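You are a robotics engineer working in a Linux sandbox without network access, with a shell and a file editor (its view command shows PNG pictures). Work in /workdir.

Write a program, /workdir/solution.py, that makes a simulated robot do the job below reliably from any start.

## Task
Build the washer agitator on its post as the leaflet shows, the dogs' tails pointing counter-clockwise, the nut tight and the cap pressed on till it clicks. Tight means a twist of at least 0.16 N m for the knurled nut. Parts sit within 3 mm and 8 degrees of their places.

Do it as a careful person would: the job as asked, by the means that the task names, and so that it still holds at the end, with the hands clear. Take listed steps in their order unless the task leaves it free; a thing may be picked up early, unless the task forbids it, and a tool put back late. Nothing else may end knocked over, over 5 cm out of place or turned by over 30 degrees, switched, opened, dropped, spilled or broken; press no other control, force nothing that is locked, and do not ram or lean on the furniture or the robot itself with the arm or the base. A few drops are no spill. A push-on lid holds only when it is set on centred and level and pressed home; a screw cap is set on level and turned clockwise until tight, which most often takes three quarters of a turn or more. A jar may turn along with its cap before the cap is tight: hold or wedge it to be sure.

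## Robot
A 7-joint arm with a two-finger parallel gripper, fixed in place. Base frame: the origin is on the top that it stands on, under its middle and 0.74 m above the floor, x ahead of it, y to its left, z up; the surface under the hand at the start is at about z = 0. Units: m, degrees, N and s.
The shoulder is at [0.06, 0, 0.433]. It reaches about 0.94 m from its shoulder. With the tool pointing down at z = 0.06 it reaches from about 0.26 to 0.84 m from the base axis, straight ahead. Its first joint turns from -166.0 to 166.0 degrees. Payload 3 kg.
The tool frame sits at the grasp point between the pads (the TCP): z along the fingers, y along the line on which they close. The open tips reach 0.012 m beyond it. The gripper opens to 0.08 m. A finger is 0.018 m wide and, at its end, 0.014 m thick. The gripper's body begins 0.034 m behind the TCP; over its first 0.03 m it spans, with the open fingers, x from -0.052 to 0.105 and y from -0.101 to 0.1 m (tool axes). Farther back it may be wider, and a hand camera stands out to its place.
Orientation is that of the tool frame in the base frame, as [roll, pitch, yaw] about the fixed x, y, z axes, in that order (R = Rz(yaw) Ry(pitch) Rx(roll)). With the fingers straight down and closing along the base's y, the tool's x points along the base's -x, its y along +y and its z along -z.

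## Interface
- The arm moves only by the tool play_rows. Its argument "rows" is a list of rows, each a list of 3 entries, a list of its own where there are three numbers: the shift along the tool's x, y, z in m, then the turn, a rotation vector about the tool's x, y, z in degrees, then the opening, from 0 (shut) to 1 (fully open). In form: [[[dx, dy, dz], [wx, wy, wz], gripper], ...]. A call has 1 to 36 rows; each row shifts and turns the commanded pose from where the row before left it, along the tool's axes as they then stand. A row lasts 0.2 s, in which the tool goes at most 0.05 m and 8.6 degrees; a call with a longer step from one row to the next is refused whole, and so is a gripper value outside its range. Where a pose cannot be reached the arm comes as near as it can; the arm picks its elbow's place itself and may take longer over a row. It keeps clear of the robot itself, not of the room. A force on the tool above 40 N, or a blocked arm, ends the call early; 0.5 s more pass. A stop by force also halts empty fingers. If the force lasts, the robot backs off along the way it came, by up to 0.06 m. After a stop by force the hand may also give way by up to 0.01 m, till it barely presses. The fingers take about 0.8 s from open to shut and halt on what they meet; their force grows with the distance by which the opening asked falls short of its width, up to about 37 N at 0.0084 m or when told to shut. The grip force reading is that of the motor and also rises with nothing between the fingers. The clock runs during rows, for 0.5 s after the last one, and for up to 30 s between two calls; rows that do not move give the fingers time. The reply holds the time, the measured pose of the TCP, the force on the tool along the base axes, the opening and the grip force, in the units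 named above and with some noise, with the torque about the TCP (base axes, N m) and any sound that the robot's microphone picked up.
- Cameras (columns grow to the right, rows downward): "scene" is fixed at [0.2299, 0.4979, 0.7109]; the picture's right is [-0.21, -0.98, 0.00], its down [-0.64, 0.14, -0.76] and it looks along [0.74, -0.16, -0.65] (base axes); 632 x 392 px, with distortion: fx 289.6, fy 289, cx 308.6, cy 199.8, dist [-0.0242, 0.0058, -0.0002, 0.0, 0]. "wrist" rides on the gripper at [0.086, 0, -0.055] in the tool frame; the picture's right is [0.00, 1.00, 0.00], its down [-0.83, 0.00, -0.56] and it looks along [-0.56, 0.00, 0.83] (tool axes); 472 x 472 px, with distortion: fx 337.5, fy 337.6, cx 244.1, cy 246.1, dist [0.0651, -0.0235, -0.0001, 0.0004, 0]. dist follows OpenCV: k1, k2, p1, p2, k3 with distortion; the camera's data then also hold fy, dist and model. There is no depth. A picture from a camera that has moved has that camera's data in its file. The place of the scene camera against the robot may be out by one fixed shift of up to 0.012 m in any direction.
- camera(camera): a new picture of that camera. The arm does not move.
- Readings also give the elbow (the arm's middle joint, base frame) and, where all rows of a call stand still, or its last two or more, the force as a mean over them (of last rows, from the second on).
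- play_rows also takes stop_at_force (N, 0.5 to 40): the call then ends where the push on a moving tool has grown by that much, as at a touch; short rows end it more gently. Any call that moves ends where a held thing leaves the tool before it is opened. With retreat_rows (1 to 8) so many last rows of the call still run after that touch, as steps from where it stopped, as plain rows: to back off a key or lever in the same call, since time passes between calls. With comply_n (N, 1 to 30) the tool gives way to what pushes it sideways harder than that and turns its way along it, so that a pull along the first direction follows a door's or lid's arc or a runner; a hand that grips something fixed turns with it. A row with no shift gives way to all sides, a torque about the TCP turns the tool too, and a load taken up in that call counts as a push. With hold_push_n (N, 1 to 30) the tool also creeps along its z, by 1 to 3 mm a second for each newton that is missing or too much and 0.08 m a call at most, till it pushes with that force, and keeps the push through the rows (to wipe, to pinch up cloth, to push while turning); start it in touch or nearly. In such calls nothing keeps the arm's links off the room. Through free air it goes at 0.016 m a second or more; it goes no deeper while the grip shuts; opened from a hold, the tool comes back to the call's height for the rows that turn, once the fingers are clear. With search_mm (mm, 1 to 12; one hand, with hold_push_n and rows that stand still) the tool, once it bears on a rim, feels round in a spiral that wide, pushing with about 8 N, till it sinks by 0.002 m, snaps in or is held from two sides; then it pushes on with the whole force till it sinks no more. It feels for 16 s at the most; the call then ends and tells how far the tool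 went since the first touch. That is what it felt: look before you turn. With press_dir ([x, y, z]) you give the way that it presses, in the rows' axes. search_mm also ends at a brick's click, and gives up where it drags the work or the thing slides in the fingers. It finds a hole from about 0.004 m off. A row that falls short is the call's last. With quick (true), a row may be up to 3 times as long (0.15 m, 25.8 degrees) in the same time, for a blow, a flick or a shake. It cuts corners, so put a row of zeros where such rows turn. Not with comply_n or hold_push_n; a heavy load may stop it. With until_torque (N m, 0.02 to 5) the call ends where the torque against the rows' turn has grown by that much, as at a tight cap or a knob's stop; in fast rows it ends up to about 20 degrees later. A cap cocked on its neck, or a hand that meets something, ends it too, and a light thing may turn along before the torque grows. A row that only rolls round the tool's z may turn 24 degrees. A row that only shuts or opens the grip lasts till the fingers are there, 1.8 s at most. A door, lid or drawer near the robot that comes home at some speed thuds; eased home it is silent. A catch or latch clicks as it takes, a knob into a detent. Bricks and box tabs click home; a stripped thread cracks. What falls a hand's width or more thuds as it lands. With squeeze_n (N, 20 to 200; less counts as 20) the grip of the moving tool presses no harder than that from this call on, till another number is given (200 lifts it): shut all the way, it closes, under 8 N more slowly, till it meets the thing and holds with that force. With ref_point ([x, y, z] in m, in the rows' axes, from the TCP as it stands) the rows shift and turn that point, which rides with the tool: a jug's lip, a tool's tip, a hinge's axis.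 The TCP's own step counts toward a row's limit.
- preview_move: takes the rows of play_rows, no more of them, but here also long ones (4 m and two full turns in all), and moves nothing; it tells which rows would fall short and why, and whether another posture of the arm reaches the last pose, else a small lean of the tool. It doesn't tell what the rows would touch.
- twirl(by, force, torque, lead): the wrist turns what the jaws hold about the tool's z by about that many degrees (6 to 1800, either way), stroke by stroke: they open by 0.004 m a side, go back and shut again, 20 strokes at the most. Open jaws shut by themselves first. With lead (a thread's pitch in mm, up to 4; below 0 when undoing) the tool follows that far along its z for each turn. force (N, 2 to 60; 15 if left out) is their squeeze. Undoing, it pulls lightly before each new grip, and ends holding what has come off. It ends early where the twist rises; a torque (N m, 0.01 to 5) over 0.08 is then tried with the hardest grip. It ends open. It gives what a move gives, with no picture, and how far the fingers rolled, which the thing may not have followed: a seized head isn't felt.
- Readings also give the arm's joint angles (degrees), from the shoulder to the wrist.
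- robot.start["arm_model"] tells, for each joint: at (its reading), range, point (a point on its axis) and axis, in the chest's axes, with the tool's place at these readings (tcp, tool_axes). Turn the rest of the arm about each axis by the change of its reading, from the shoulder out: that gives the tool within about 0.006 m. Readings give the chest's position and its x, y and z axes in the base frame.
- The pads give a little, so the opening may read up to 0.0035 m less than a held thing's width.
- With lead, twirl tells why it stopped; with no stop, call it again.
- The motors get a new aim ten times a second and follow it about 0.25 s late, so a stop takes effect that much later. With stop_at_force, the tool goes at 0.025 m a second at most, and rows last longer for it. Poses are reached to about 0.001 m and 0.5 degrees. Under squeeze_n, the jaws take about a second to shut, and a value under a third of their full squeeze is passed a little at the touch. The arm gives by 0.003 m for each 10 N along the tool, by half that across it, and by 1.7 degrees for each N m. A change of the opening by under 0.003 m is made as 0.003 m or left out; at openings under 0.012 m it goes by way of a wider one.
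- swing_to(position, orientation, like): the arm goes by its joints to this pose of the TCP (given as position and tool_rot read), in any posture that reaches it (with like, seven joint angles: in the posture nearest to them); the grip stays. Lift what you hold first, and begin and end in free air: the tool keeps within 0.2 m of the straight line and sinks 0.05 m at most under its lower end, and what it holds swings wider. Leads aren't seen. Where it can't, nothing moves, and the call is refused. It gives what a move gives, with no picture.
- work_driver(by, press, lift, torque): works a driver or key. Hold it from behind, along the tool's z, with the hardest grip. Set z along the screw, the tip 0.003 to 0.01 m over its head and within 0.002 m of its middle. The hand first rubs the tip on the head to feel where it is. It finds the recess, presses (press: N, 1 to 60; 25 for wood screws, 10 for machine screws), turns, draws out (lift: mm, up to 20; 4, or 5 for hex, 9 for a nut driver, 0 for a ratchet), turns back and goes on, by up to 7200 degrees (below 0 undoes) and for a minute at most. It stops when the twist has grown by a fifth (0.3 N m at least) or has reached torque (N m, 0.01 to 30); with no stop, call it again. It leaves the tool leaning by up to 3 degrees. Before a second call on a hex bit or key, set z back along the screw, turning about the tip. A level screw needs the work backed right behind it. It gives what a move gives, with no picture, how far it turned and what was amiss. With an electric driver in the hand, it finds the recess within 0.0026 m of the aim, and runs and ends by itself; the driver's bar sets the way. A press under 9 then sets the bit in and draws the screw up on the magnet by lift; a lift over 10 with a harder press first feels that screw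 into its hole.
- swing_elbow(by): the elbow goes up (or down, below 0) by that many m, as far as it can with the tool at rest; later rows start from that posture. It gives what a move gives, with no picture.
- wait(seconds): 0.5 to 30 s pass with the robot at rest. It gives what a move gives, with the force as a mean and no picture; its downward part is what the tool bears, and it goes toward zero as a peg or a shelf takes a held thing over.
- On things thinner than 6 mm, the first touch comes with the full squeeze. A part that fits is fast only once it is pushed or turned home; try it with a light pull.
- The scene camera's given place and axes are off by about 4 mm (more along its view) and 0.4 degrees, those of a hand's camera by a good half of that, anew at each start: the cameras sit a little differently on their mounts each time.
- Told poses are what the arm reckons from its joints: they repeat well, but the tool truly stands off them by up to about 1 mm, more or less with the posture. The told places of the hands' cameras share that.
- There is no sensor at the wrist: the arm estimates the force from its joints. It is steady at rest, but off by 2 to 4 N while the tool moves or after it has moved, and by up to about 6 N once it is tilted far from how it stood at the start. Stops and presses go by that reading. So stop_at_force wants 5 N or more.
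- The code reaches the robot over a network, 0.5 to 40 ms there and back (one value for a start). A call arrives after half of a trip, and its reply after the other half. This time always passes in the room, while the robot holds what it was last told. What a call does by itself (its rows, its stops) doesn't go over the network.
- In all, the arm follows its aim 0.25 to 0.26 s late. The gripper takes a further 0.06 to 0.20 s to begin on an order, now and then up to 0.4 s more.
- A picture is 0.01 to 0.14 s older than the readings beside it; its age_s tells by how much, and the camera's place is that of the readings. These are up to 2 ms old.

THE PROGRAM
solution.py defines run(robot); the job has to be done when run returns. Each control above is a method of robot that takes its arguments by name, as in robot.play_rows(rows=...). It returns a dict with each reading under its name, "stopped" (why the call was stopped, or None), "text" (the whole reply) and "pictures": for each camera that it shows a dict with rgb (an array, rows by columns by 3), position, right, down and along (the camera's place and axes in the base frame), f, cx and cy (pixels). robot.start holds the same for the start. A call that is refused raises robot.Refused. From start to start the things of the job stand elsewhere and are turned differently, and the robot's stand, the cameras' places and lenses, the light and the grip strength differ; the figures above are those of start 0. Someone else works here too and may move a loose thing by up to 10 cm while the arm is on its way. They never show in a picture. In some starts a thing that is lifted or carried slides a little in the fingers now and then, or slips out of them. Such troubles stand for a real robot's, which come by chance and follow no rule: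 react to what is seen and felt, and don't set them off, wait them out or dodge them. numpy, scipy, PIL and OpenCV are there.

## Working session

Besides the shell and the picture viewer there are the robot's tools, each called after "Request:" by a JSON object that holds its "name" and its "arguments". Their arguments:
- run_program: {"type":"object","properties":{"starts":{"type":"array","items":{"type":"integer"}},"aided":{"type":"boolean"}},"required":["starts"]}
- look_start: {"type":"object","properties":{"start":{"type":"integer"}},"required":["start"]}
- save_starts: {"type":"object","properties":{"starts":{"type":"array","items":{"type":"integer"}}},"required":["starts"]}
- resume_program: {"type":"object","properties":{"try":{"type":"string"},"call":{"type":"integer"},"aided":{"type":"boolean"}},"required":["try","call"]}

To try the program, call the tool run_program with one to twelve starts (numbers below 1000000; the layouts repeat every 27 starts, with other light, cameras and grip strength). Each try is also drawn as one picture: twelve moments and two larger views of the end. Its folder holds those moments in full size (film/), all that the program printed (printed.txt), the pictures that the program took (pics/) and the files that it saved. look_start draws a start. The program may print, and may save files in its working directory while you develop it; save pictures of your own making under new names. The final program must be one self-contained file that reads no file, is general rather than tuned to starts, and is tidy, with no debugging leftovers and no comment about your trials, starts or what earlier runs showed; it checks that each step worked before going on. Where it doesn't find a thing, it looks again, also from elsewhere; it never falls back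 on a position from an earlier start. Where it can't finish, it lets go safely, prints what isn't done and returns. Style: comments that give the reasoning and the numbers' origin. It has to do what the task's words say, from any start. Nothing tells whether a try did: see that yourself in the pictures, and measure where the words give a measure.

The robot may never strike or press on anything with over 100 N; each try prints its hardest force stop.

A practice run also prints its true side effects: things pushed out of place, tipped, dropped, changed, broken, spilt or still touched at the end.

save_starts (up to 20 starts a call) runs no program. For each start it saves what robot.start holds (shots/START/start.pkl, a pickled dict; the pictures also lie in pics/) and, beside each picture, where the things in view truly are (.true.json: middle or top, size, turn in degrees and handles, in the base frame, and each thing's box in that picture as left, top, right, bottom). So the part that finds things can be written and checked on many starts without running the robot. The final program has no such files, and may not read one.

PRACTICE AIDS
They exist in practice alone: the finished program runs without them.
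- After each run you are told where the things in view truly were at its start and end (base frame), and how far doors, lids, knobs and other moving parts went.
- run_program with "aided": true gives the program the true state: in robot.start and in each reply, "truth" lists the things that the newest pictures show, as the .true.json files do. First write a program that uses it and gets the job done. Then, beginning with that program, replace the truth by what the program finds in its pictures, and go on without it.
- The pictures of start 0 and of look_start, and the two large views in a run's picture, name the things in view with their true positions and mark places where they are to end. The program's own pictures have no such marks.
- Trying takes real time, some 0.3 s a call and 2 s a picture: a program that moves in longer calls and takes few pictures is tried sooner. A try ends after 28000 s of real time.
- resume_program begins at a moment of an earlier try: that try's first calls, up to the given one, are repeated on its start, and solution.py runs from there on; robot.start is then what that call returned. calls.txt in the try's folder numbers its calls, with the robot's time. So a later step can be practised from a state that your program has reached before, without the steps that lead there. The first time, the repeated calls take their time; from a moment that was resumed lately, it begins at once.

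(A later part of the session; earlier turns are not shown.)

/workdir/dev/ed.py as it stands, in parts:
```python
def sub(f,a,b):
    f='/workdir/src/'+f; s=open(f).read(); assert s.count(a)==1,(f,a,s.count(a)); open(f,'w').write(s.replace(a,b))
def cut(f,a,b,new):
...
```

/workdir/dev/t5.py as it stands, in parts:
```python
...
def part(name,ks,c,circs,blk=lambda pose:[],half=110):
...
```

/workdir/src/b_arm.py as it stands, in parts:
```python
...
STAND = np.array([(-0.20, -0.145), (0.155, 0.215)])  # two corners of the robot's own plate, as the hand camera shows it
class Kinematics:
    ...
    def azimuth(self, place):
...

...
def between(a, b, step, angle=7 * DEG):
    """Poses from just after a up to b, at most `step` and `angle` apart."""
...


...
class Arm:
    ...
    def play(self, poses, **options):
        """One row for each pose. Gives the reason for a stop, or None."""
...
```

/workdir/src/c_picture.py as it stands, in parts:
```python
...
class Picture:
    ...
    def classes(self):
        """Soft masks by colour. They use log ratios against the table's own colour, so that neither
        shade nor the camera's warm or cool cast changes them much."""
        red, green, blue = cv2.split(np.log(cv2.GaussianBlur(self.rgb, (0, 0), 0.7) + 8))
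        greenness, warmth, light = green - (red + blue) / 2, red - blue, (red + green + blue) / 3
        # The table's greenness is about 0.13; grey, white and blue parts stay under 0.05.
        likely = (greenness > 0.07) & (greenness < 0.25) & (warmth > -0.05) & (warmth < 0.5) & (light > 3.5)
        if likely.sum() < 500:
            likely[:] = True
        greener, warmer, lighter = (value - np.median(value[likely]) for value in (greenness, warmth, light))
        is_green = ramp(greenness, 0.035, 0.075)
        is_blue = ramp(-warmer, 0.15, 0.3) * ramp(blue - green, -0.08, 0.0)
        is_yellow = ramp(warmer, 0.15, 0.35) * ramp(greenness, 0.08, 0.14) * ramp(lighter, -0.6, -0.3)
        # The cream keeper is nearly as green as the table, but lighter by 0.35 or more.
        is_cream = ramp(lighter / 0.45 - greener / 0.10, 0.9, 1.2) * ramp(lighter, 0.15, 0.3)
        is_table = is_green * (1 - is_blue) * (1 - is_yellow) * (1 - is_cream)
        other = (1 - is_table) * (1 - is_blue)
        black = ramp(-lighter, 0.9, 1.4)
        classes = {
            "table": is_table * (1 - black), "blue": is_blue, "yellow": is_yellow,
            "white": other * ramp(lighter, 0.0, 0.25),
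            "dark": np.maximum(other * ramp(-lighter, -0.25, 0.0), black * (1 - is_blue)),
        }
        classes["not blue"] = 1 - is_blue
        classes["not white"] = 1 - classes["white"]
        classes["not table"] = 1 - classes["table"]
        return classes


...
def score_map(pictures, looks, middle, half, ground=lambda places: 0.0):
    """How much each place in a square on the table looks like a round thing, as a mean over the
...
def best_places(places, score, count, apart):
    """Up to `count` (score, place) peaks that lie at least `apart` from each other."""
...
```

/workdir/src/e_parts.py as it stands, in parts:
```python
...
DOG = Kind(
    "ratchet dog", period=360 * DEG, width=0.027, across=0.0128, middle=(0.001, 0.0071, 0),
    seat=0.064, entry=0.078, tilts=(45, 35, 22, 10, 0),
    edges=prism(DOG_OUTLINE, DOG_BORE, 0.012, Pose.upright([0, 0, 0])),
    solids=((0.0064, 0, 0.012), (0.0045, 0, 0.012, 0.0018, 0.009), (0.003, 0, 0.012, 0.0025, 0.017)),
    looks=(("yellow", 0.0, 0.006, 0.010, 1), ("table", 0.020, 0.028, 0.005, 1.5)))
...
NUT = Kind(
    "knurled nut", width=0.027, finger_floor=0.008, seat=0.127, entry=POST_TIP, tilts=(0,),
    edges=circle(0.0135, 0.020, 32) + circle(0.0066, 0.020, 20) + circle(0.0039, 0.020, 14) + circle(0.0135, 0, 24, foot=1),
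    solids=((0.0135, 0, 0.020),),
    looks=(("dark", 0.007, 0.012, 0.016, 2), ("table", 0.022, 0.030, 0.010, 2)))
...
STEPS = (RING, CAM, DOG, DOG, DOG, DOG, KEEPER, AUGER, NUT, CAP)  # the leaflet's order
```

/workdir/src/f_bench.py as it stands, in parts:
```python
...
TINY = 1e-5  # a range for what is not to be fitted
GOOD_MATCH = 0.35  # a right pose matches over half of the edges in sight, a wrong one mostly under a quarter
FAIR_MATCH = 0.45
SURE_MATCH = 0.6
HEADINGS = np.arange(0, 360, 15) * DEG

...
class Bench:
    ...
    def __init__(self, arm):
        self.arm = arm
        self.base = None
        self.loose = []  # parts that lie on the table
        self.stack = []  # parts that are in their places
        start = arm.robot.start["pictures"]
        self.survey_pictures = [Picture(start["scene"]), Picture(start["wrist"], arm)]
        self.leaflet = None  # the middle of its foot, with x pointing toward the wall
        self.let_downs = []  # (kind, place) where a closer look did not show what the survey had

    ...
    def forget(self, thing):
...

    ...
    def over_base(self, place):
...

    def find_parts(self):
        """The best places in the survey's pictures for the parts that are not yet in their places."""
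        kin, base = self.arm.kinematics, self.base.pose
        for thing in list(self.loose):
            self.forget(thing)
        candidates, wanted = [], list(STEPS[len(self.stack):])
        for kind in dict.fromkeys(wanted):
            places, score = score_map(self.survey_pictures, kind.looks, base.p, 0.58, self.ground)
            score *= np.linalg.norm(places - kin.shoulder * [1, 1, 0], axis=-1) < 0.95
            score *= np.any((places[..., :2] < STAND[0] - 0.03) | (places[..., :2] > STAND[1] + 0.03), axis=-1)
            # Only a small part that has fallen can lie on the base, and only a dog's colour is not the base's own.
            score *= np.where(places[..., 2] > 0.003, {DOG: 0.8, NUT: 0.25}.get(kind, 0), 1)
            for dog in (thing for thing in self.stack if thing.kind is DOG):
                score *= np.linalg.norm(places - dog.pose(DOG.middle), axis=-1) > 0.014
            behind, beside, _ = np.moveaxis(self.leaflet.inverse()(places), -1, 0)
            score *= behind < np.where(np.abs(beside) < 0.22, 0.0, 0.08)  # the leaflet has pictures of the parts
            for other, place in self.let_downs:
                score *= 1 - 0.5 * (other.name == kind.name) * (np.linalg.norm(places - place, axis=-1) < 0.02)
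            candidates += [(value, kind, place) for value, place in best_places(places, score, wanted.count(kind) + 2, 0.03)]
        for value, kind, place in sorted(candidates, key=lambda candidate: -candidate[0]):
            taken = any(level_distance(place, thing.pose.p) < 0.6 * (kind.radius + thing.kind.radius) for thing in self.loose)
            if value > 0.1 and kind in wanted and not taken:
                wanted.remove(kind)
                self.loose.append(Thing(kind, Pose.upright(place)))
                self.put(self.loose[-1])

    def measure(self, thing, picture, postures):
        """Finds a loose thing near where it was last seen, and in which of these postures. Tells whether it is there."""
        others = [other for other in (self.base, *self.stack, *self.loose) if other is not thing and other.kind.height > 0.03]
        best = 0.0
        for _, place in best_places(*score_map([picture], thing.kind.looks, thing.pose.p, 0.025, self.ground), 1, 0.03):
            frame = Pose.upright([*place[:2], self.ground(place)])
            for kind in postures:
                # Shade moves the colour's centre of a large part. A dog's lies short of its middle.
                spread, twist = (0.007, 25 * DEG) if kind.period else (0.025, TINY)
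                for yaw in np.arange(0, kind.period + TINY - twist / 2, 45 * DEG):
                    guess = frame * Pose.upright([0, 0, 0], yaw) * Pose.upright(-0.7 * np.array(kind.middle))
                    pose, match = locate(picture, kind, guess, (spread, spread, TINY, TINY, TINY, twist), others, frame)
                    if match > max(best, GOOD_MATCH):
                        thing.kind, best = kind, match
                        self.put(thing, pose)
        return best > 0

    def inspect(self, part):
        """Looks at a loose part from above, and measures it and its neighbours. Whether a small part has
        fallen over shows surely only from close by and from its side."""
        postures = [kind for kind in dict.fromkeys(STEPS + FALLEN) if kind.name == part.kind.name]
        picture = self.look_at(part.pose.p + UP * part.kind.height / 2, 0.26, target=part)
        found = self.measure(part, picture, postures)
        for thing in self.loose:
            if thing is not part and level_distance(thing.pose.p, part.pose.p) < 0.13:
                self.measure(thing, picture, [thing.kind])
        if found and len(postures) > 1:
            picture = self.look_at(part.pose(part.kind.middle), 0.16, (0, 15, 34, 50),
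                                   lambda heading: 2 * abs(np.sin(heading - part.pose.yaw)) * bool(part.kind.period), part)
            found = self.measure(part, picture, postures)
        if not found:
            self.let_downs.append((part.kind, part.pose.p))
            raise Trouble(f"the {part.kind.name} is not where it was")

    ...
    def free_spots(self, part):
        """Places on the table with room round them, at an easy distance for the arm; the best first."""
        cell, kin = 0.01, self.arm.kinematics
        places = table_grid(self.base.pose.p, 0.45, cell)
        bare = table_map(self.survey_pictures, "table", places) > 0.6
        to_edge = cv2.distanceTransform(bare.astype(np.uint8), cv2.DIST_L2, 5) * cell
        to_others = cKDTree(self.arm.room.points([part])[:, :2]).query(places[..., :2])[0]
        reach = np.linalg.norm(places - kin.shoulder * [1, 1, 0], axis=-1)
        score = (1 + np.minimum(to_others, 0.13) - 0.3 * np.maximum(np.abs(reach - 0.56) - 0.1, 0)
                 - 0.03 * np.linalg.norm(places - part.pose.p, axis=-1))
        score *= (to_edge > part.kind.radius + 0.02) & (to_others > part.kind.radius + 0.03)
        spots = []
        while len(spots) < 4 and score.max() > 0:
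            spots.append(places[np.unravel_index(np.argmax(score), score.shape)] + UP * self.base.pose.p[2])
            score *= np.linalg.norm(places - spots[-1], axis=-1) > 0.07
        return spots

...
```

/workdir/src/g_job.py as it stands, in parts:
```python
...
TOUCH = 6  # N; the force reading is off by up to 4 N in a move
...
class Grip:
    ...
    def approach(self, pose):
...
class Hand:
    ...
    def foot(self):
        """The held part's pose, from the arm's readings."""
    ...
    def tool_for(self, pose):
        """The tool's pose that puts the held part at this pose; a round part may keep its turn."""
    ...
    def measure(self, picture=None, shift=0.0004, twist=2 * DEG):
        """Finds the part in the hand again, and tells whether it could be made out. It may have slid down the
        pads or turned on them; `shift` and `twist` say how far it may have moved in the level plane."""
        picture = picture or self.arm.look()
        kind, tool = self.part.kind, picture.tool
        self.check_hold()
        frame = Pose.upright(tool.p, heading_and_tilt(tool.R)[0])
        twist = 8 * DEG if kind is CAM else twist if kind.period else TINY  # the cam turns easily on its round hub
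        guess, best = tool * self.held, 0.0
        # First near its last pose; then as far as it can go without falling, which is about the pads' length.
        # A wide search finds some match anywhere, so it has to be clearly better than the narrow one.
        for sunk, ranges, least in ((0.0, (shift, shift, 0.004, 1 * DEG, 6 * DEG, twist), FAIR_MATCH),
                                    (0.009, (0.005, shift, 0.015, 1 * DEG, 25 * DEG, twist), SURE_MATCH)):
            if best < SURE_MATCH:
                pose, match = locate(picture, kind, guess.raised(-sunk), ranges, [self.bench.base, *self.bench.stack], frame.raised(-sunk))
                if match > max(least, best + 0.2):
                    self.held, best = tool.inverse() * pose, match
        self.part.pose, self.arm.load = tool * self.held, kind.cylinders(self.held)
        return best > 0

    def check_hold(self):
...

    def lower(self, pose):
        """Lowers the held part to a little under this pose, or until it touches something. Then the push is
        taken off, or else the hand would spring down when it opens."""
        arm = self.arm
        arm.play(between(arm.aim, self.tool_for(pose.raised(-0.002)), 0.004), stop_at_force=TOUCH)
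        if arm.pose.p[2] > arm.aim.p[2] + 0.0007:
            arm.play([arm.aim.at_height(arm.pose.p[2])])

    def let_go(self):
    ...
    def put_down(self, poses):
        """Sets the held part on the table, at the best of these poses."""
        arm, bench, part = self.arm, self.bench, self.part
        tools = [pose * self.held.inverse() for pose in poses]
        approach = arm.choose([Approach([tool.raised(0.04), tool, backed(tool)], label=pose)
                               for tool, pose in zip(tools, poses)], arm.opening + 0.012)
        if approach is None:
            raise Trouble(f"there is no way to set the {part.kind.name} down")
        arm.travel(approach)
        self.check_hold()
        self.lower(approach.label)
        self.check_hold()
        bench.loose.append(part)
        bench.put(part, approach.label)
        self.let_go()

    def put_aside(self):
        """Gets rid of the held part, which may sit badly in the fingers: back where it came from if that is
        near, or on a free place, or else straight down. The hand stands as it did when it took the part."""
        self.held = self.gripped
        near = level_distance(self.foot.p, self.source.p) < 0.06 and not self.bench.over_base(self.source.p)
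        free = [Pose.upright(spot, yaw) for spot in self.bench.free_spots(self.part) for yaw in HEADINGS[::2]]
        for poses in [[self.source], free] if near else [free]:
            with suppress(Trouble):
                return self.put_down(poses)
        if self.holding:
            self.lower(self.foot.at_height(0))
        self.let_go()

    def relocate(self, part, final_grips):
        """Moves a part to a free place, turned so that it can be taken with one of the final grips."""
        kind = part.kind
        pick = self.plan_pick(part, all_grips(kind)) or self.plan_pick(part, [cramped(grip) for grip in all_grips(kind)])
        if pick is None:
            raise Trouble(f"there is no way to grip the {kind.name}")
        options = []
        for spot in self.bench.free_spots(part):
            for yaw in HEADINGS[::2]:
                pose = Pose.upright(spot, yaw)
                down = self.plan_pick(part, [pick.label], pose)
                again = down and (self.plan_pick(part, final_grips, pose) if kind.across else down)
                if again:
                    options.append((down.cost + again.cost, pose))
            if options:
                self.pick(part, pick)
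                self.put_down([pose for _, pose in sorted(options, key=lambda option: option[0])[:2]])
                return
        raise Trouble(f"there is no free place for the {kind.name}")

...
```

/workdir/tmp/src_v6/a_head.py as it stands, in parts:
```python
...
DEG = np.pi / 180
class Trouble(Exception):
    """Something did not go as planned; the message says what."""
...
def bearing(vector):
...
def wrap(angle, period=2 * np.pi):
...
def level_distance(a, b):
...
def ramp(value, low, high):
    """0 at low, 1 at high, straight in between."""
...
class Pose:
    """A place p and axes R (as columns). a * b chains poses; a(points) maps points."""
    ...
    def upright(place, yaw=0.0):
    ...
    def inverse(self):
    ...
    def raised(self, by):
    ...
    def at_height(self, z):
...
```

```bash
cd /workdir/dev; cat t36.py; cat mod.py; cat x_roll.py; cat rec.py; cat build.sh; cat ed.py; ls /workdir; ls /workdir/runs | tail -30
```

```text
from mod import *
import sys
ims=[]
for run in sys.argv[1:]:
    r=Replay(run); P=[p for k,p in r.pics() if k<24][:10]
    T=[t for t in r.start['truth']] if 'truth' in r.start else []
    b=[l for l in open(r.dir+'/notes.txt') if ' base m' in l][0].split('p[')[1].split()[:2]; base=np.array([float(b[0]),float(b[1]),0])/1000
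    pl=table_grid(base,0.6,0.003)
    U=np.array([p.sample(p.usable,pl) for p in P]); C=np.array([p.sample(p.classes['table'],pl) for p in P]); Y=np.array([p.sample(p.classes['yellow'],pl) for p in P])
    RGB=np.array([p.sample(p.rgb,pl) for p in P[:6]]); w=U[:6,...,None]
    rgb=(RGB*w).sum(0)/(w.sum(0)+1e-3)
    mx=(U*C).max(0); mean=(U*C).sum(0)/(U.sum(0)+0.01); y=(U*Y).sum(0)/(U.sum(0)+0.01)
    ims.append(np.hstack([rgb,np.dstack([mx]*3)*255,np.dstack([np.maximum(mean,y),np.maximum(mean,y),mean])*255])[::-1])
cv2.imwrite('../tmp/m.png',np.vstack(ims).astype(np.uint8)[:,:,::-1])
import glob,os
src=''.join(open(f).read() for f in sorted(glob.glob('/workdir/src/[a-y]_*.py')))
exec(compile(src,'all','exec'),globals())
import pickle,json
from cv0 import mont, loadpic, grid
from tr import truth
np.set_printoptions(precision=4,suppress=True,linewidth=170)
def told(p,R,pic):
    return Pose(np.array(p),R).inverse()*Picture(pic).camera
def loadp(f,opening=0.08):
    d=pickle.load(open(f,'rb')); m=told(d['p'],d['R'],d['pic']); return Picture(d['pic'],m,m,opening)
def startpics(i):
    s=pickle.load(open(f'/workdir/shots/{i}/start.pkl','rb'))
    m=told(s['position'],Rotation.from_euler('xyz',s['tool_rot'],degrees=True).as_matrix(),s['pictures']['wrist'])
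    return Picture(s['pictures']['scene']),Picture(s['pictures']['wrist'],m,m,0.08)
def overlay(picture,pose,edges,blockers,half=None,zoom=2,reach=2):
    sh=in_sight(picture,pose,edges,blockers)
    px,n=pixels_and_normals(picture,pose,sh); off,w=nearest_edges(picture,px,n,reach)
    im=cv2.resize(picture.rgb.astype(np.uint8),None,fx=zoom,fy=zoom,interpolation=cv2.INTER_CUBIC)
    for p,o,ww in zip(px,off,w):
        c=(0,255,0) if (abs(o)<1 and ww>0.1) else (255,0,0)
        cv2.circle(im,tuple(np.round(((p+0.5)*zoom-0.5)*4).astype(int).tolist()),4,c,-1,cv2.LINE_AA,2)
    if half:
        u,v=((px.max(0)+px.min(0))/2*zoom).astype(int) if len(px) else (236*zoom,236*zoom); h=int(half*zoom)
        im=cv2.copyMakeBorder(im,h,h,h,h,0)[v:v+2*h,u:u+2*h]
    return im
class Replay:
    class Refused(Exception): pass
    def __init__(self,run):
        d=sorted(glob.glob(f'/workdir/runs/{run}*'))[-1]; self.dir=d
        self.log=pickle.load(open(d+'/log.pkl','rb')); self.start=self.log[0][2]; self.k=0
    def __getattr__(self,name):
        def call(**kw):
            self.k+=1; n,k0,r=self.log[self.k]
            if n!=name: raise RuntimeError(f'replay diverged at {self.k}: {name} vs {n}')
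            if isinstance(r,str): raise self.Refused(r)
            return r
        return call
    def pics(self,mount=None):
        a=Arm(self); out=[]; a.mount=mount or a.mount
        for k,(n,kw,r) in enumerate(self.log):
            if n=='camera': out.append((k,Picture(r['pictures']['wrist'],a)))
            elif not isinstance(r,str): a.read(r)
        return out

KINDS={k.name:k for k in (BASE,*STEPS)}
def fits(run,kinds=None):
    d=sorted(glob.glob(f'/workdir/runs/{run}*'))[-1]
    L=pickle.load(open(d+'/log.pkl','rb')); F=pickle.load(open(d+'/fits.pkl','rb')); out=[]; P=lambda q: None if q is None else Pose(*q)
    for i,f in enumerate(F):
        if (kinds and f['kind'] not in kinds) or f['k'] is None: continue
        r=L[f['k']][2]; p=Picture(r['pictures']['wrist']); p.camera=P(f['camera']); p.tool=P(f['tool'])
        p.usable=np.unpackbits(f['usable'])[:p.usable.size].reshape(p.usable.shape).astype(np.float32)
        out.append(dict(f,i=i,run=run,picture=p,kind=KINDS[f['kind']],guess=P(f['guess']),frame=P(f['frame']),pose=P(f['pose']),others=[Thing(KINDS[n],P(q)) for n,q in f['others']],truth=r.get('truth')))
    return out

_sv=Bench.survey
JOB=[]
_ji=Job.__init__
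def ji(self,robot): _ji(self,robot); JOB.append(self)
Job.__init__=ji
def tip(job,part,way=None):
    for _ in range(3):
        job.bench.inspect(part)
        k=replace(part.kind,roll=way or -part.kind.roll)
        if job.hand.take(part,righting_grips(k)):
            job.hand.roll_over(); return
def sv(self):
    _sv(self); job=JOB[0]
    dogs=sorted(self.lying_about(DOG),key=lambda t:job.arm.kinematics.radius(t.pose.p))
    for args in ((dogs[0],1),(dogs[1],-1),(dogs[2],1),(dogs[2],None),(self.lying_about(NUT)[0],1)):
        try: tip(job,*args)
        except Trouble as t: print('setup',t); job.empty_hand()
    note('SETUP DONE'); self.survey_again(False)
Bench.survey=sv


# ---- development wrapper: records every reply ----
import pickle, time, traceback, os
np.set_printoptions(precision=4,suppress=True,linewidth=170)
LOG=[]
def note(*a):
    LOG.append(' '.join(str(x) for x in a))
def mm(v,d=1): return '['+' '.join(f'{x*1000:.{d}f}' for x in v)+']'
STD=('t','stops so far','position','tool_rot','wrist_force','ft_torque','opening','grasp_force','joint angles','elbow','chest position','chest axes','mean force',"joints allow a turn about the tool's z of")
class Recorder:
    def __init__(self,robot):
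        self._r=robot; self.start=robot.start; self.Refused=robot.Refused; self.log=[('start',{},robot.start)]
    def __getattr__(self,name):
        def call(**kw):
            try: r=getattr(self._r,name)(**kw)
            except self._r.Refused as e:
                self.log.append((name,kw,str(e))); note('REFUSED',name,e); raise
            self.log.append((name,kw,r))
            if name!='camera':
                extra=' | '.join(l for l in r['text'].split('\n') if l.split(':')[0] not in STD)
                note(f"  #{len(self.log)-1} {name[:5]} {len(kw.get('rows',[]))}",{k:v for k,v in kw.items() if k not in('rows','position','orientation','like','press_dir')} or '',
                     f"t{r.get('t')} p{mm(r['position'])} F{r['wrist_force']} o{r['opening']*1000:.1f} g{r['grasp_force']}", np.round(r['joint angles']).astype(int).tolist() if name=='swing_to' else '',extra.replace('the force on the tool changed by as much as was asked; the commanded pose now lies on the row\'s line, as far along as the tool got','TOUCH')[:400])
            return r
        return call
_locate=locate
SHOTS=[]; FITS=[]
import sys
_look=Arm.look
def _l(self):
    p=_look(self); p.k=len(REC.log)-1; return p
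Arm.look=_l
def locate(picture,kind,guess,ranges,others=(),frame=None):
    pose,match=_locate(picture,kind,guess,ranges,others,frame)
    f=frame or guess
    if QUIET:
        QUIET[0].append((match,picture,kind,guess,ranges,others,frame,pose)); return pose,match
    return record(match,picture,kind,guess,ranges,others,frame,pose,sys._getframe(1).f_code.co_name)
QUIET=[]
_bm=Bench.measure
def _m(self,thing,picture,postures):
    QUIET.append([])
    try: r=_bm(self,thing,picture,postures)
    finally: got=QUIET.pop()
    if got:
        best=max(got,key=lambda g:g[0]); record(*best,'bench_measure')
        if len(postures)>1: LOG[-1]+=' postures '+' '.join(f'{max(g[0] for g in got if g[2] is k):.2f}' for k in postures)
    return r
Bench.measure=_m
def record(match,picture,kind,guess,ranges,others,frame,pose,who):
    f=frame or guess
    note(f" L{len(SHOTS)} #{len(REC.log)-1} {kind.name[-6:]} m{match:.2f} p{mm(pose.p)} yaw{pose.yaw/DEG:.1f} lean{pose.lean/DEG:.1f} d{mm((pose.p-guess.p)@f.R)} r{(turn_vector(pose.R@guess.R.T)@f.R/DEG).round(1)}")
    sh=in_sight(picture,pose,kind.edges,[b for t in others for b in t.kind.blockers(t.pose)]+kind.blockers(pose))
    tp=lambda q: None if q is None else (q.p,q.R)
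    FITS.append(dict(k=getattr(picture,'k',None),camera=tp(picture.camera),usable=np.packbits(picture.usable>0.5),tool=tp(picture.tool),kind=kind.name,guess=tp(guess),ranges=ranges,others=[(t.kind.name,tp(t.pose)) for t in others],frame=tp(frame),pose=tp(pose),match=match,who=who))
    im=cv2.resize(picture.rgb.astype(np.uint8),None,fx=2,fy=2,interpolation=cv2.INTER_CUBIC)
    if len(sh.points):
        px,n=pixels_and_normals(picture,pose,sh); off,w=nearest_edges(picture,px,n,2)
        for p,o,ww in zip(px,off,w):
            cv2.circle(im,tuple(np.round(((p+0.5)*2-0.5)*4).astype(int).tolist()),6,(0,255,0) if (abs(o)<1 and ww>0.1) else (255,0,0),-1,cv2.LINE_AA,2)
        c=(px.max(0)+px.min(0)); h=int(max(60,(px.max(0)-px.min(0)).max()*1.25))
        im=cv2.getRectSubPix(im,(2*h,2*h),(float(c[0]),float(c[1])))
    im=cv2.resize(im,(400,400),interpolation=cv2.INTER_AREA); cv2.putText(im,f'L{len(SHOTS)} #{len(REC.log)-1} {match:.2f}',(4,18),0,0.6,(255,0,255),2)
    SHOTS.append(cv2.imencode('.jpg',im[:,:,::-1],[1,92])[1])
    return pose,match
def traced(cls,name):
    f=getattr(cls,name)
    def g(self,*a,**k):
        note(f'{name}',*[getattr(x,'name',None) or getattr(getattr(x,'kind',None),'name','') for x in a])
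        try: return f(self,*a,**k)
        except Trouble as e:
            note(f'TROUBLE in {name}: {e}'); raise
    setattr(cls,name,g)
for _c in (Job,Hand,Bench):
  for _n in ('install','inspect','pick','set_on','screw_on','relocate','empty_hand','press_on','put_down','survey_again','resume_on_post','roll_over','put_aside','true_up'):
    if hasattr(_c,_n): traced(_c,_n)
_fp=Bench.find_parts
def _f(self,*a):
    _fp(self,*a); note('  parts',*[f'{t.kind.name[-4:]}{mm(t.pose.p[:2],0)}' for t in self.loose])
Bench.find_parts=_f
_pk=Hand.grasp
def _p(self,part,ap,*a):
    h,t=heading_and_tilt((part.pose*ap.label.tool).R); note(f'  grip cost {ap.cost:.1f} heading {h/DEG:.0f} tilt {t/DEG:.0f}'); return _pk(self,part,ap,*a)
Hand.grasp=_p
def print(*a,_print=print): note('PRINT',*a); _print(*a)
_run=run
def run(robot):
    r=Recorder(robot); globals()['REC']=r; t=time.time()
    try: _run(r)
    except Exception: __import__('builtins').print(traceback.format_exc()[-200:]); note('\n'.join(l for l in traceback.format_exc().split('\n') if not l.startswith('    ') and ' in g' not in l))
    finally:
        print=__import__('builtins').print
        if not os.environ.get('REPLAY'): pickle.dump(r.log,open('log.pkl','wb'))
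        pickle.dump(SHOTS,open('shots.pkl','wb')); pickle.dump(FITS,open('fits.pkl','wb')); open('notes.txt','w').write('\n'.join(LOG)+'\n')
        print('calls',len(r.log),'real',round(time.time()-t),'cpu',round(time.process_time()))
#!/bin/bash
# usage: build.sh [extra files] -> solution.py
cd /workdir; cat src/[a-y]_*.py "$@" > solution.py; python3 -m py_compile solution.py && wc -l solution.py
def sub(f,a,b):
    f='/workdir/src/'+f; s=open(f).read(); assert s.count(a)==1,(f,a,s.count(a)); open(f,'w').write(s.replace(a,b))
def cut(f,a,b,new):
    f='/workdir/src/'+f; s=open(f).read(); i=s.index(a); j=s.index(b,i) if b else len(s); open(f,'w').write(s[:i]+new+s[j:])
A,B,C,D,P,F,G='a_head.py b_arm.py c_picture.py d_fit.py e_parts.py f_bench.py g_job.py'.split()
__pycache__
dev
pics
runs
shots
solution.py
src
start0
tmp
024_start6
025_start12
025_start13
025_start2
025_start3
025_start5
025_start7
026_start0
026_start1
026_start12
027_start1
027_start4
027_start6
027_start8
028_start10
028_start11
028_start14
028_start9
029_start15
029_start16
029_start17
029_start18
029_start19
029_start20
030_start16
030_start18
030_start21
030_start22
031_start23
031_start24
```

```bash
cd /workdir; cp -r src tmp/src_v7; cd dev; python3 - <<'E'
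from ed import *
sub(C,'''        is_table = is_green * (1 - is_blue) * (1 - is_yellow) * (1 - is_cream)
''','''        is_floor = ramp(warmer, 0.25, 0.45)  # the wooden floor beyond the table's edge
        is_table = is_green * (1 - is_blue) * (1 - is_yellow) * (1 - is_cream) * (1 - is_floor)
''')
E
python3 t36.py 031_start24 031_start23 029_start18
```

```text
(no output)
```

View /workdir/tmp/m.png

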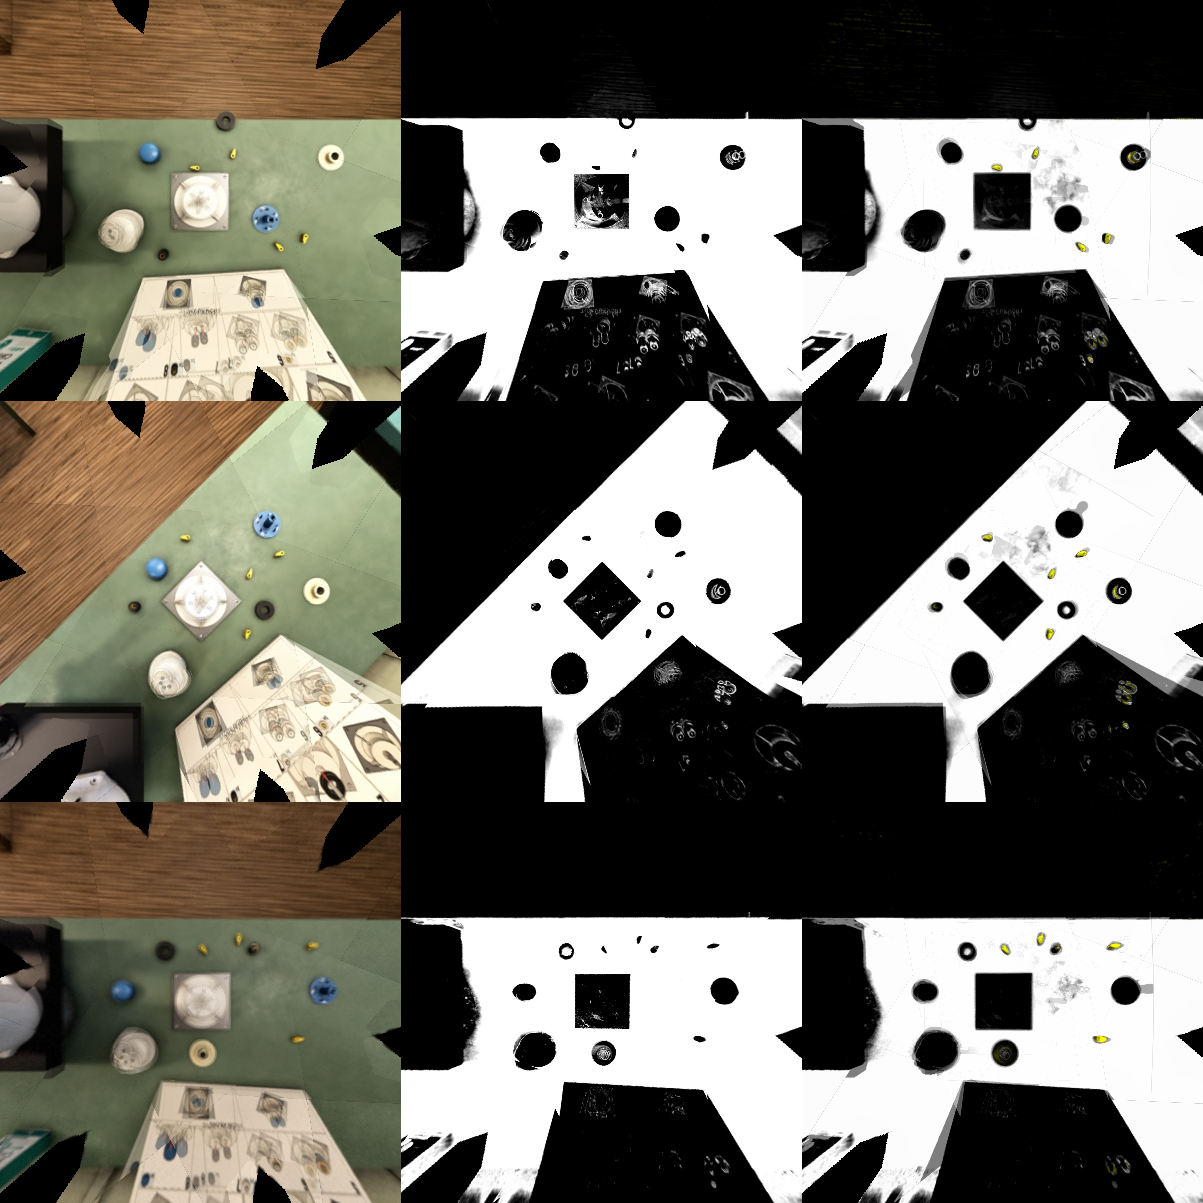

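```bash
cd /workdir/dev; python3 - <<'E'
from ed import *
sub(F,'''        reach = np.linalg.norm(places - kin.shoulder * [1, 1, 0], axis=-1)
        score = (1 + np.minimum(to_others, 0.13) - 0.3 * np.maximum(np.abs(reach - 0.56) - 0.1, 0)
                 - 0.03 * np.linalg.norm(places - part.pose.p, axis=-1))
        score *= (to_edge > part.kind.radius + 0.02) & (to_others > part.kind.radius + 0.03)
''','''        reach = np.linalg.norm(places - kin.shoulder * [1, 1, 0], axis=-1)
        aside = np.abs(wrap(bearing(np.moveaxis(places - kin.shoulder, -1, 0)) - kin.azimuth(self.base.pose.p)))
        score = (1 + np.minimum(to_others, 0.13) - 0.3 * np.maximum(np.abs(reach - 0.56) - 0.1, 0)
                 - 0.03 * np.linalg.norm(places - part.pose.p, axis=-1))
        score *= (to_edge > part.kind.radius + 0.02) & (to_others > part.kind.radius + 0.03) & (aside < 40 * DEG)
''')
sub(G,'''    def lower(self, pose):
        """Lowers the held part to a little under this pose, or until it touches something. Then the push is
        taken off, or else the hand would spring down when it opens."""
        arm = self.arm
        arm.play(between(arm.aim, self.tool_for(pose.raised(-0.002)), 0.004), stop_at_force=TOUCH)
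        if arm.pose.p[2] > arm.aim.p[2] + 0.0007:
            arm.play([arm.aim.at_height(arm.pose.p[2])])
''','''    def lower(self, pose, beyond=0.002):
        """Lowers the held part to a little under this pose, or until it touches something, and tells whether
        it has. Then the push is taken off, or else the hand would spring down when it opens."""
        arm = self.arm
        touched = arm.play(between(arm.aim, self.tool_for(pose.raised(-beyond)), 0.004), stop_at_force=TOUCH)
        if arm.pose.p[2] > arm.aim.p[2] + 0.0007:
            arm.play([arm.aim.at_height(arm.pose.p[2])])
        return bool(touched)
''')
sub(G,'''        self.lower(approach.label)
        self.check_hold()
        bench.loose.append(part)
''','''        touched = self.lower(approach.label, 0.008)
        self.check_hold()
        if not touched:
            raise Trouble(f"there is nothing under the {part.kind.name}")
        bench.loose.append(part)
''')
cut(G,'''        self.held = self.gripped
        near =''','''    def relocate(''','''        self.held = self.gripped
        places = [[Pose.upright(spot, yaw) for yaw in HEADINGS[::2]] for spot in self.bench.free_spots(self.part)]
        if not self.bench.over_base(self.source.p):
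            places.insert(0 if level_distance(self.foot.p, self.source.p) < 0.06 else len(places), [self.source])
        for poses in places:
            if self.holding:
                with suppress(Trouble):
                    return self.put_down(poses)
        if self.holding:
            self.lower(self.foot.at_height(0))
        self.let_go()

''')
sub(F,"dog.pose(DOG.middle), axis=-1) > 0.014","dog.pose(DOG.middle), axis=-1) > 0.025")
E
cd /workdir; grep -h "postures" runs/02[5-9]*/notes.txt runs/030*/notes.txt | awk '{print $3,$4,$5}' | sort | uniq -c | sort -k2,2 -k4,4 | awk '{printf "%s %s %s %s; ",$1,$2,$3,$4}' | cut -c1-3000
```

```text
1 ed nut m0.73; 2 ed nut m0.76; 1 ed nut m0.83; 4 ed nut m0.85; 4 ed nut m0.86; 4 ed nut m0.87; 5 ed nut m0.88; 4 ed nut m0.89; 3 ed nut m0.91; 3 ed nut m0.92; 4 ed nut m0.93; 1 ed nut m0.95; 1 ed nut m0.96; 2 ed nut m0.97; 1 ed nut m0.99; 1 et dog m0.67; 1 et dog m0.69; 4 et dog m0.70; 2 et dog m0.71; 2 et dog m0.72; 2 et dog m0.73; 2 et dog m0.74; 4 et dog m0.75; 2 et dog m0.77; 1 et dog m0.78; 2 et dog m0.81; 1 et dog m0.82; 1 et dog m0.83; 2 et dog m0.85; 2 et dog m0.86; 3 et dog m0.87; 2 et dog m0.88; 4 et dog m0.89; 2 et dog m0.90; 3 et dog m0.91; 11 et dog m0.92; 4 et dog m0.94; 6 et dog m0.95; 6 et dog m0.96; 7 et dog m0.97; 22 et dog m0.98; 13 et dog m0.99; 88 et dog m1.00; 
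```

```bash
cd /workdir; for r in 025 026 027 028 029 030 031; do echo -n "$r: "; grep -h "postures" runs/${r}*/notes.txt | grep dog | awk '{print $5}' | sort | head -12 | tr '\n' ' '; echo; done; grep -H "postures" runs/02[89]*/notes.txt runs/030*/notes.txt | grep dog | awk '$6<"m0.9"' | cut -c1-200 | head -20
```

```text
025: 
026: 
027: m0.74 m0.75 m0.75 m0.85 m0.86 m0.87 m0.87 m0.89 m0.89 m0.92 m0.92 m0.92 
028: m0.81 m0.91 m0.91 m0.91 m0.92 m0.92 m0.95 m0.96 m0.97 m0.97 m0.97 m0.97 
029: m0.67 m0.69 m0.70 m0.70 m0.70 m0.70 m0.71 m0.71 m0.72 m0.72 m0.73 m0.73 
030: m0.83 m0.94 m0.94 m0.95 m0.95 m0.96 m0.96 m0.97 m0.98 m0.98 m0.98 m0.98 
031: m0.00 m0.00 m0.30 m0.46 m0.47 m0.48 m0.51 m0.52 m0.52 m0.56 m0.56 m0.56 
runs/028_start14/notes.txt: L27 #78 et dog m0.81 p[630.2 -46.9 0.2] yaw-97.4 lean0.0 d[-3.1 1.9 0.0] r[-0.  -0.  -7.4] postures 0.81 0.68 0.67 0.74
runs/029_start15/notes.txt: L25 #77 et dog m0.72 p[457.9 244.0 0.8] yaw-1.8 lean0.0 d[-0.1 -2.3 -0.0] r[ 0.  -0.  -1.8] postures 0.57 0.71 0.72 0.61
runs/029_start15/notes.txt: L31 #98 et dog m0.74 p[369.4 341.3 0.8] yaw48.5 lean0.0 d[1.3 -0.6 -0.0] r[0.  0.  3.5] postures 0.74 0.62 0.74 0.66
runs/029_start15/notes.txt: L46 #126 et dog m0.72 p[614.0 291.5 0.8] yaw46.4 lean0.0 d[0.9 -2.6 0.0] r[0.  0.  1.4] postures 0.72 0.67 0.64 0.66
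runs/029_start15/notes.txt: L49 #128 et dog m0.82 p[613.8 291.7 0.8] yaw45.3 lean0.0 d[-0.2 -3.5 0.0] r[ 0.  -0.   0.3] postures 0.82 0.51 0.57 0.71
runs/029_start15/notes.txt: L65 #153 et dog m0.69 p[688.9 65.6 0.8] yaw45.4 lean0.0 d[0.4 -1.9 -0.0] r[ 0.  -0.   0.4] postures 0.66 0.69 0.69 0.55
runs/029_start15/notes.txt: L66 #155 et dog m0.85 p[688.9 64.8 0.8] yaw50.5 lean0.0 d[0.6 -3.4 -0.0] r[ 0.  -0.   5.5] postures 0.85 0.55 0.50 0.71
runs/029_start15/notes.txt: L81 #180 et dog m0.77 p[674.1 349.1 0.8] yaw110.6 lean0.0 d[2.7 1.3 0.0] r[ 0.   0.  20.6] postures 0.77 0.71 0.69 0.58
runs/029_start16/notes.txt: L86 #201 et dog m0.89 p[721.2 -8.0 0.2] yaw55.9 lean0.0 d[2.1 -2.4 0.0] r[ 0.   0.  10.9] postures 0.89 0.69 0.67 0.79
runs/029_start17/notes.txt: L25 #78 et dog m0.87 p[608.0 14.4 0.4] yaw-84.2 lean0.0 d[-3.2 0.3 0.0] r[-0.  -0.   5.8] postures 0.87 0.69 0.62 0.75
runs/029_start17/notes.txt: L58 #132 et dog m0.89 p[609.3 349.2 0.4] yaw-104.2 lean0.0 d[-2.8 3.2 0.0] r[ -0.   -0.  -14.2] postures 0.89 0.65 0.61 0.77
runs/029_start18/notes.txt: L73 #146 et dog m0.75 p[491.5 188.5 0.4] yaw-151.3 lean0.0 d[-0.1 1.9 -0.0] r[ -0.    0.  -16.3] postures 0.53 0.75 0.69 0.57
runs/029_start18/notes.txt: L75 #148 et dog m0.86 p[490.9 188.1 0.4] yaw-134.4 lean0.0 d[-3.2 1.8 0.0] r[ 0.  -0.   0.6] postures 0.86 0.58 0.60 0.75
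runs/029_start18/notes.txt: L91 #176 et dog m0.73 p[599.5 220.1 0.4] yaw164.7 lean0.0 d[1.2 1.0 0.0] r[  0.    0.  -15.3] postures 0.61 0.73 0.67 0.65
runs/029_start18/notes.txt: L93 #178 et dog m0.88 p[599.3 220.8 0.4] yaw180.0 lean0.0 d[-0.2 3.1 0.0] r[-0. -0. -0.] postures 0.88 0.54 0.59 0.75
runs/029_start18/notes.txt: L109 #203 et dog m0.73 p[781.1 -79.9 0.4] yaw86.0 lean0.0 d[0.6 -1.0 0.0] r[ 0.  0. -4.] postures 0.66 0.73 0.72 0.64
runs/029_start18/notes.txt: L110 #205 et dog m0.70 p[766.7 -79.5 0.4] yaw-74.6 lean0.0 d[-4.2 0.6 0.0] r[  0.    0.  -29.6] postures 0.70 0.60 0.55 0.59
runs/029_start18/notes.txt: L126 #230 et dog m0.71 p[809.1 193.4 0.4] yaw-97.8 lean0.0 d[-1.6 0.1 -0.0] r[-0.  -0.  -7.8] postures 0.58 0.71 0.69 0.59
runs/029_start18/notes.txt: L127 #232 et dog m0.71 p[808.4 193.3 0.4] yaw-79.4 lean0.0 d[-1.8 0.4 0.0] r[-0.   0.  10.6] postures 0.71 0.55 0.51 0.58
runs/029_start18/notes.txt: L132 #248 et dog m0.77 p[702.0 64.2 0.4] yaw-148.0 lean0.0 d[-1.3 2.8 0.0] r[ -0.  -0. -13.] postures 0.64 0.77 0.69 0.55
```

```bash
cd /workdir/dev; python3 - <<'E'
from ed import *
cut(F,'''    def find_parts(self):''','''        for value, kind, place in sorted(candidates''','''    def likely_places(self, pictures, kind, middle, half, count):
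        """The best (score, place) peaks for a loose part in a square on the table."""
        places, score = score_map(pictures, kind.looks, middle, half, self.ground)
        score *= np.linalg.norm(places - self.arm.kinematics.shoulder * [1, 1, 0], axis=-1) < 0.95
        score *= np.any((places[..., :2] < STAND[0] - 0.03) | (places[..., :2] > STAND[1] + 0.03), axis=-1)
        # Only a small part that has fallen can lie on the base, and only a dog's colour is not the base's own.
        score *= np.where(places[..., 2] > 0.003, {DOG.name: 0.8, NUT.name: 0.25}.get(kind.name, 0), 1)
        for dog in (thing for thing in self.stack if thing.kind is DOG):
            score *= np.linalg.norm(places - dog.pose(DOG.middle), axis=-1) > 0.022
        behind, beside, _ = np.moveaxis(self.leaflet.inverse()(places), -1, 0)
        score *= behind < np.where(np.abs(beside) < 0.22, 0.0, 0.08)  # the leaflet has pictures of the parts
        for name, place in self.let_downs:
            score *= 1 - 0.5 * (name == kind.name) * (np.linalg.norm(places - place, axis=-1) < 0.02)
        return best_places(places, score, count, 0.03)

    def find_parts(self):
        """Finds the parts that are not yet in their places, in the survey's pictures."""
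        for thing in list(self.loose):
            self.forget(thing)
        candidates, wanted = [], list(STEPS[len(self.stack):])
        for kind in dict.fromkeys(wanted):
            peaks = self.likely_places(self.survey_pictures, kind, self.base.pose.p, 0.58, wanted.count(kind) + 2)
            candidates += [(value, kind, place) for value, place in peaks]
''')
sub(F,'''        best = 0.0
        for _, place in best_places(*score_map([picture], thing.kind.looks, thing.pose.p, 0.025, self.ground), 1, 0.03):
''','''        best, least = 0.0, SURE_MATCH if len(postures) > 1 else GOOD_MATCH
        for _, place in self.likely_places([picture], thing.kind, thing.pose.p, 0.025, 1):
''')
sub(F,"if match > max(best, GOOD_MATCH):\n                        thing.kind","if match > max(best, least):\n                        thing.kind")
sub(F,"self.let_downs.append((part.kind, part.pose.p))","self.let_downs.append((part.kind.name, part.pose.p))")
sub(F,"self.let_downs = []  # (kind, place)","self.let_downs = []  # (part's name, place)")
sub(F,'''GOOD_MATCH = 0.35  # a right pose matches over half of the edges in sight, a wrong one mostly under a quarter
FAIR_MATCH = 0.45
SURE_MATCH = 0.6
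''','''# Shares of a thing's edges in sight. A right pose matches over half of them, a wrong one mostly under a quarter.
GOOD_MATCH = 0.35  # enough to tell that a thing is there
FAIR_MATCH = 0.45  # enough to steer by
SURE_MATCH = 0.6  # needed after a wide search, which finds some match anywhere
''')
sub(G,'''        # A wide search finds some match anywhere, so it has to be clearly better than the narrow one.
''','''        # The wide search has to be clearly better than the narrow one.
''')
E
cd /workdir; dev/build.sh dev/rec.py dev/x_roll.py
```

```text
1872 solution.py
```

Request:
{"name": "run_program", "arguments": {"starts": [23,24], "aided": true}}

```text
start 23: the program ran to its end; ended at 1113 s after 612 calls; force stops 0; side effects: none; picture: runs/032_start23/film.png
truly, at the start (base frame, m): bearing ring middle [0.478, 0.448, 0.005], turned 105.0 degrees; ratchet cam middle [0.485, 0.703, 0.017], turned 135.0 degrees; ratchet dog middle [0.243, 0.659, 0.006], turned 97.0 degrees; ratchet dog middle [0.426, 0.377, 0.006], turned 170.0 degrees; ratchet dog middle [0.519, 0.612, 0.006], turned 118.0 degrees; ratchet dog middle [0.431, 0.555, 0.006], turned -11.0 degrees; dog keeper middle [0.635, 0.505, 0.008], turned 134.0 degrees; spiral auger middle [0.197, 0.266, 0.041], turned 44.0 degrees; knurled nut middle [0.095, 0.457, 0.01], turned 31.0 degrees; agitator cap middle [0.162, 0.567, 0.016], turned -101.0 degrees
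truly, at the end (base frame, m): spiral auger middle [0.285, 0.47, 0.091], turned 46.0 degrees; agitator cap middle [0.289, 0.474, 0.141], turned -117.0 degrees; leaflet middle [0.434, 0.163, 0.133], turned -138.0 degrees
setup the ratchet dog is not where it was
setup there is nothing under the knurled nut
Fitting the ratchet dog: the ratchet dog can't be made out in the hand.
Fitting the ratchet dog: the ratchet dog is not where it was.
Fitting the cap: a move was cut short (out of reach).
The agitator is built.
calls 613 real 729 cpu 116

start 24: the program ran to its end; ended at 1087 s after 601 calls; force stops 0; side effects: none; picture: runs/032_start24/film.png
truly, at the start (base frame, m): bearing ring middle [0.566, 0.269, 0.005], turned 37.0 degrees; ratchet cam middle [0.687, -0.021, 0.017], turned 86.0 degrees; ratchet dog middle [0.474, 0.128, 0.006], turned 91.0 degrees; ratchet dog middle [0.722, -0.104, 0.006], turned 49.0 degrees; ratchet dog middle [0.587, 0.171, 0.006], turned -7.0 degrees; ratchet dog middle [0.799, -0.08, 0.006], turned 173.0 degrees; dog keeper middle [0.883, 0.162, 0.008], turned 4.0 degrees; spiral auger middle [0.268, -0.05, 0.041], turned -8.0 degrees; knurled nut middle [0.381, -0.126, 0.01], turned -128.0 degrees; agitator cap middle [0.344, 0.17, 0.016], turned -33.0 degrees
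truly, at the end (base frame, m): spiral auger middle [0.485, 0.029, 0.091], turned 9.0 degrees; agitator cap middle [0.491, 0.03, 0.141], turned -62.0 degrees; leaflet middle [0.535, -0.281, 0.133], turned -176.0 degrees
setup there is nothing under the knurled nut
Fitting the ratchet dog: the fingers did not close on the ratchet dog.
The agitator is built.
calls 602 real 712 cpu 126
```

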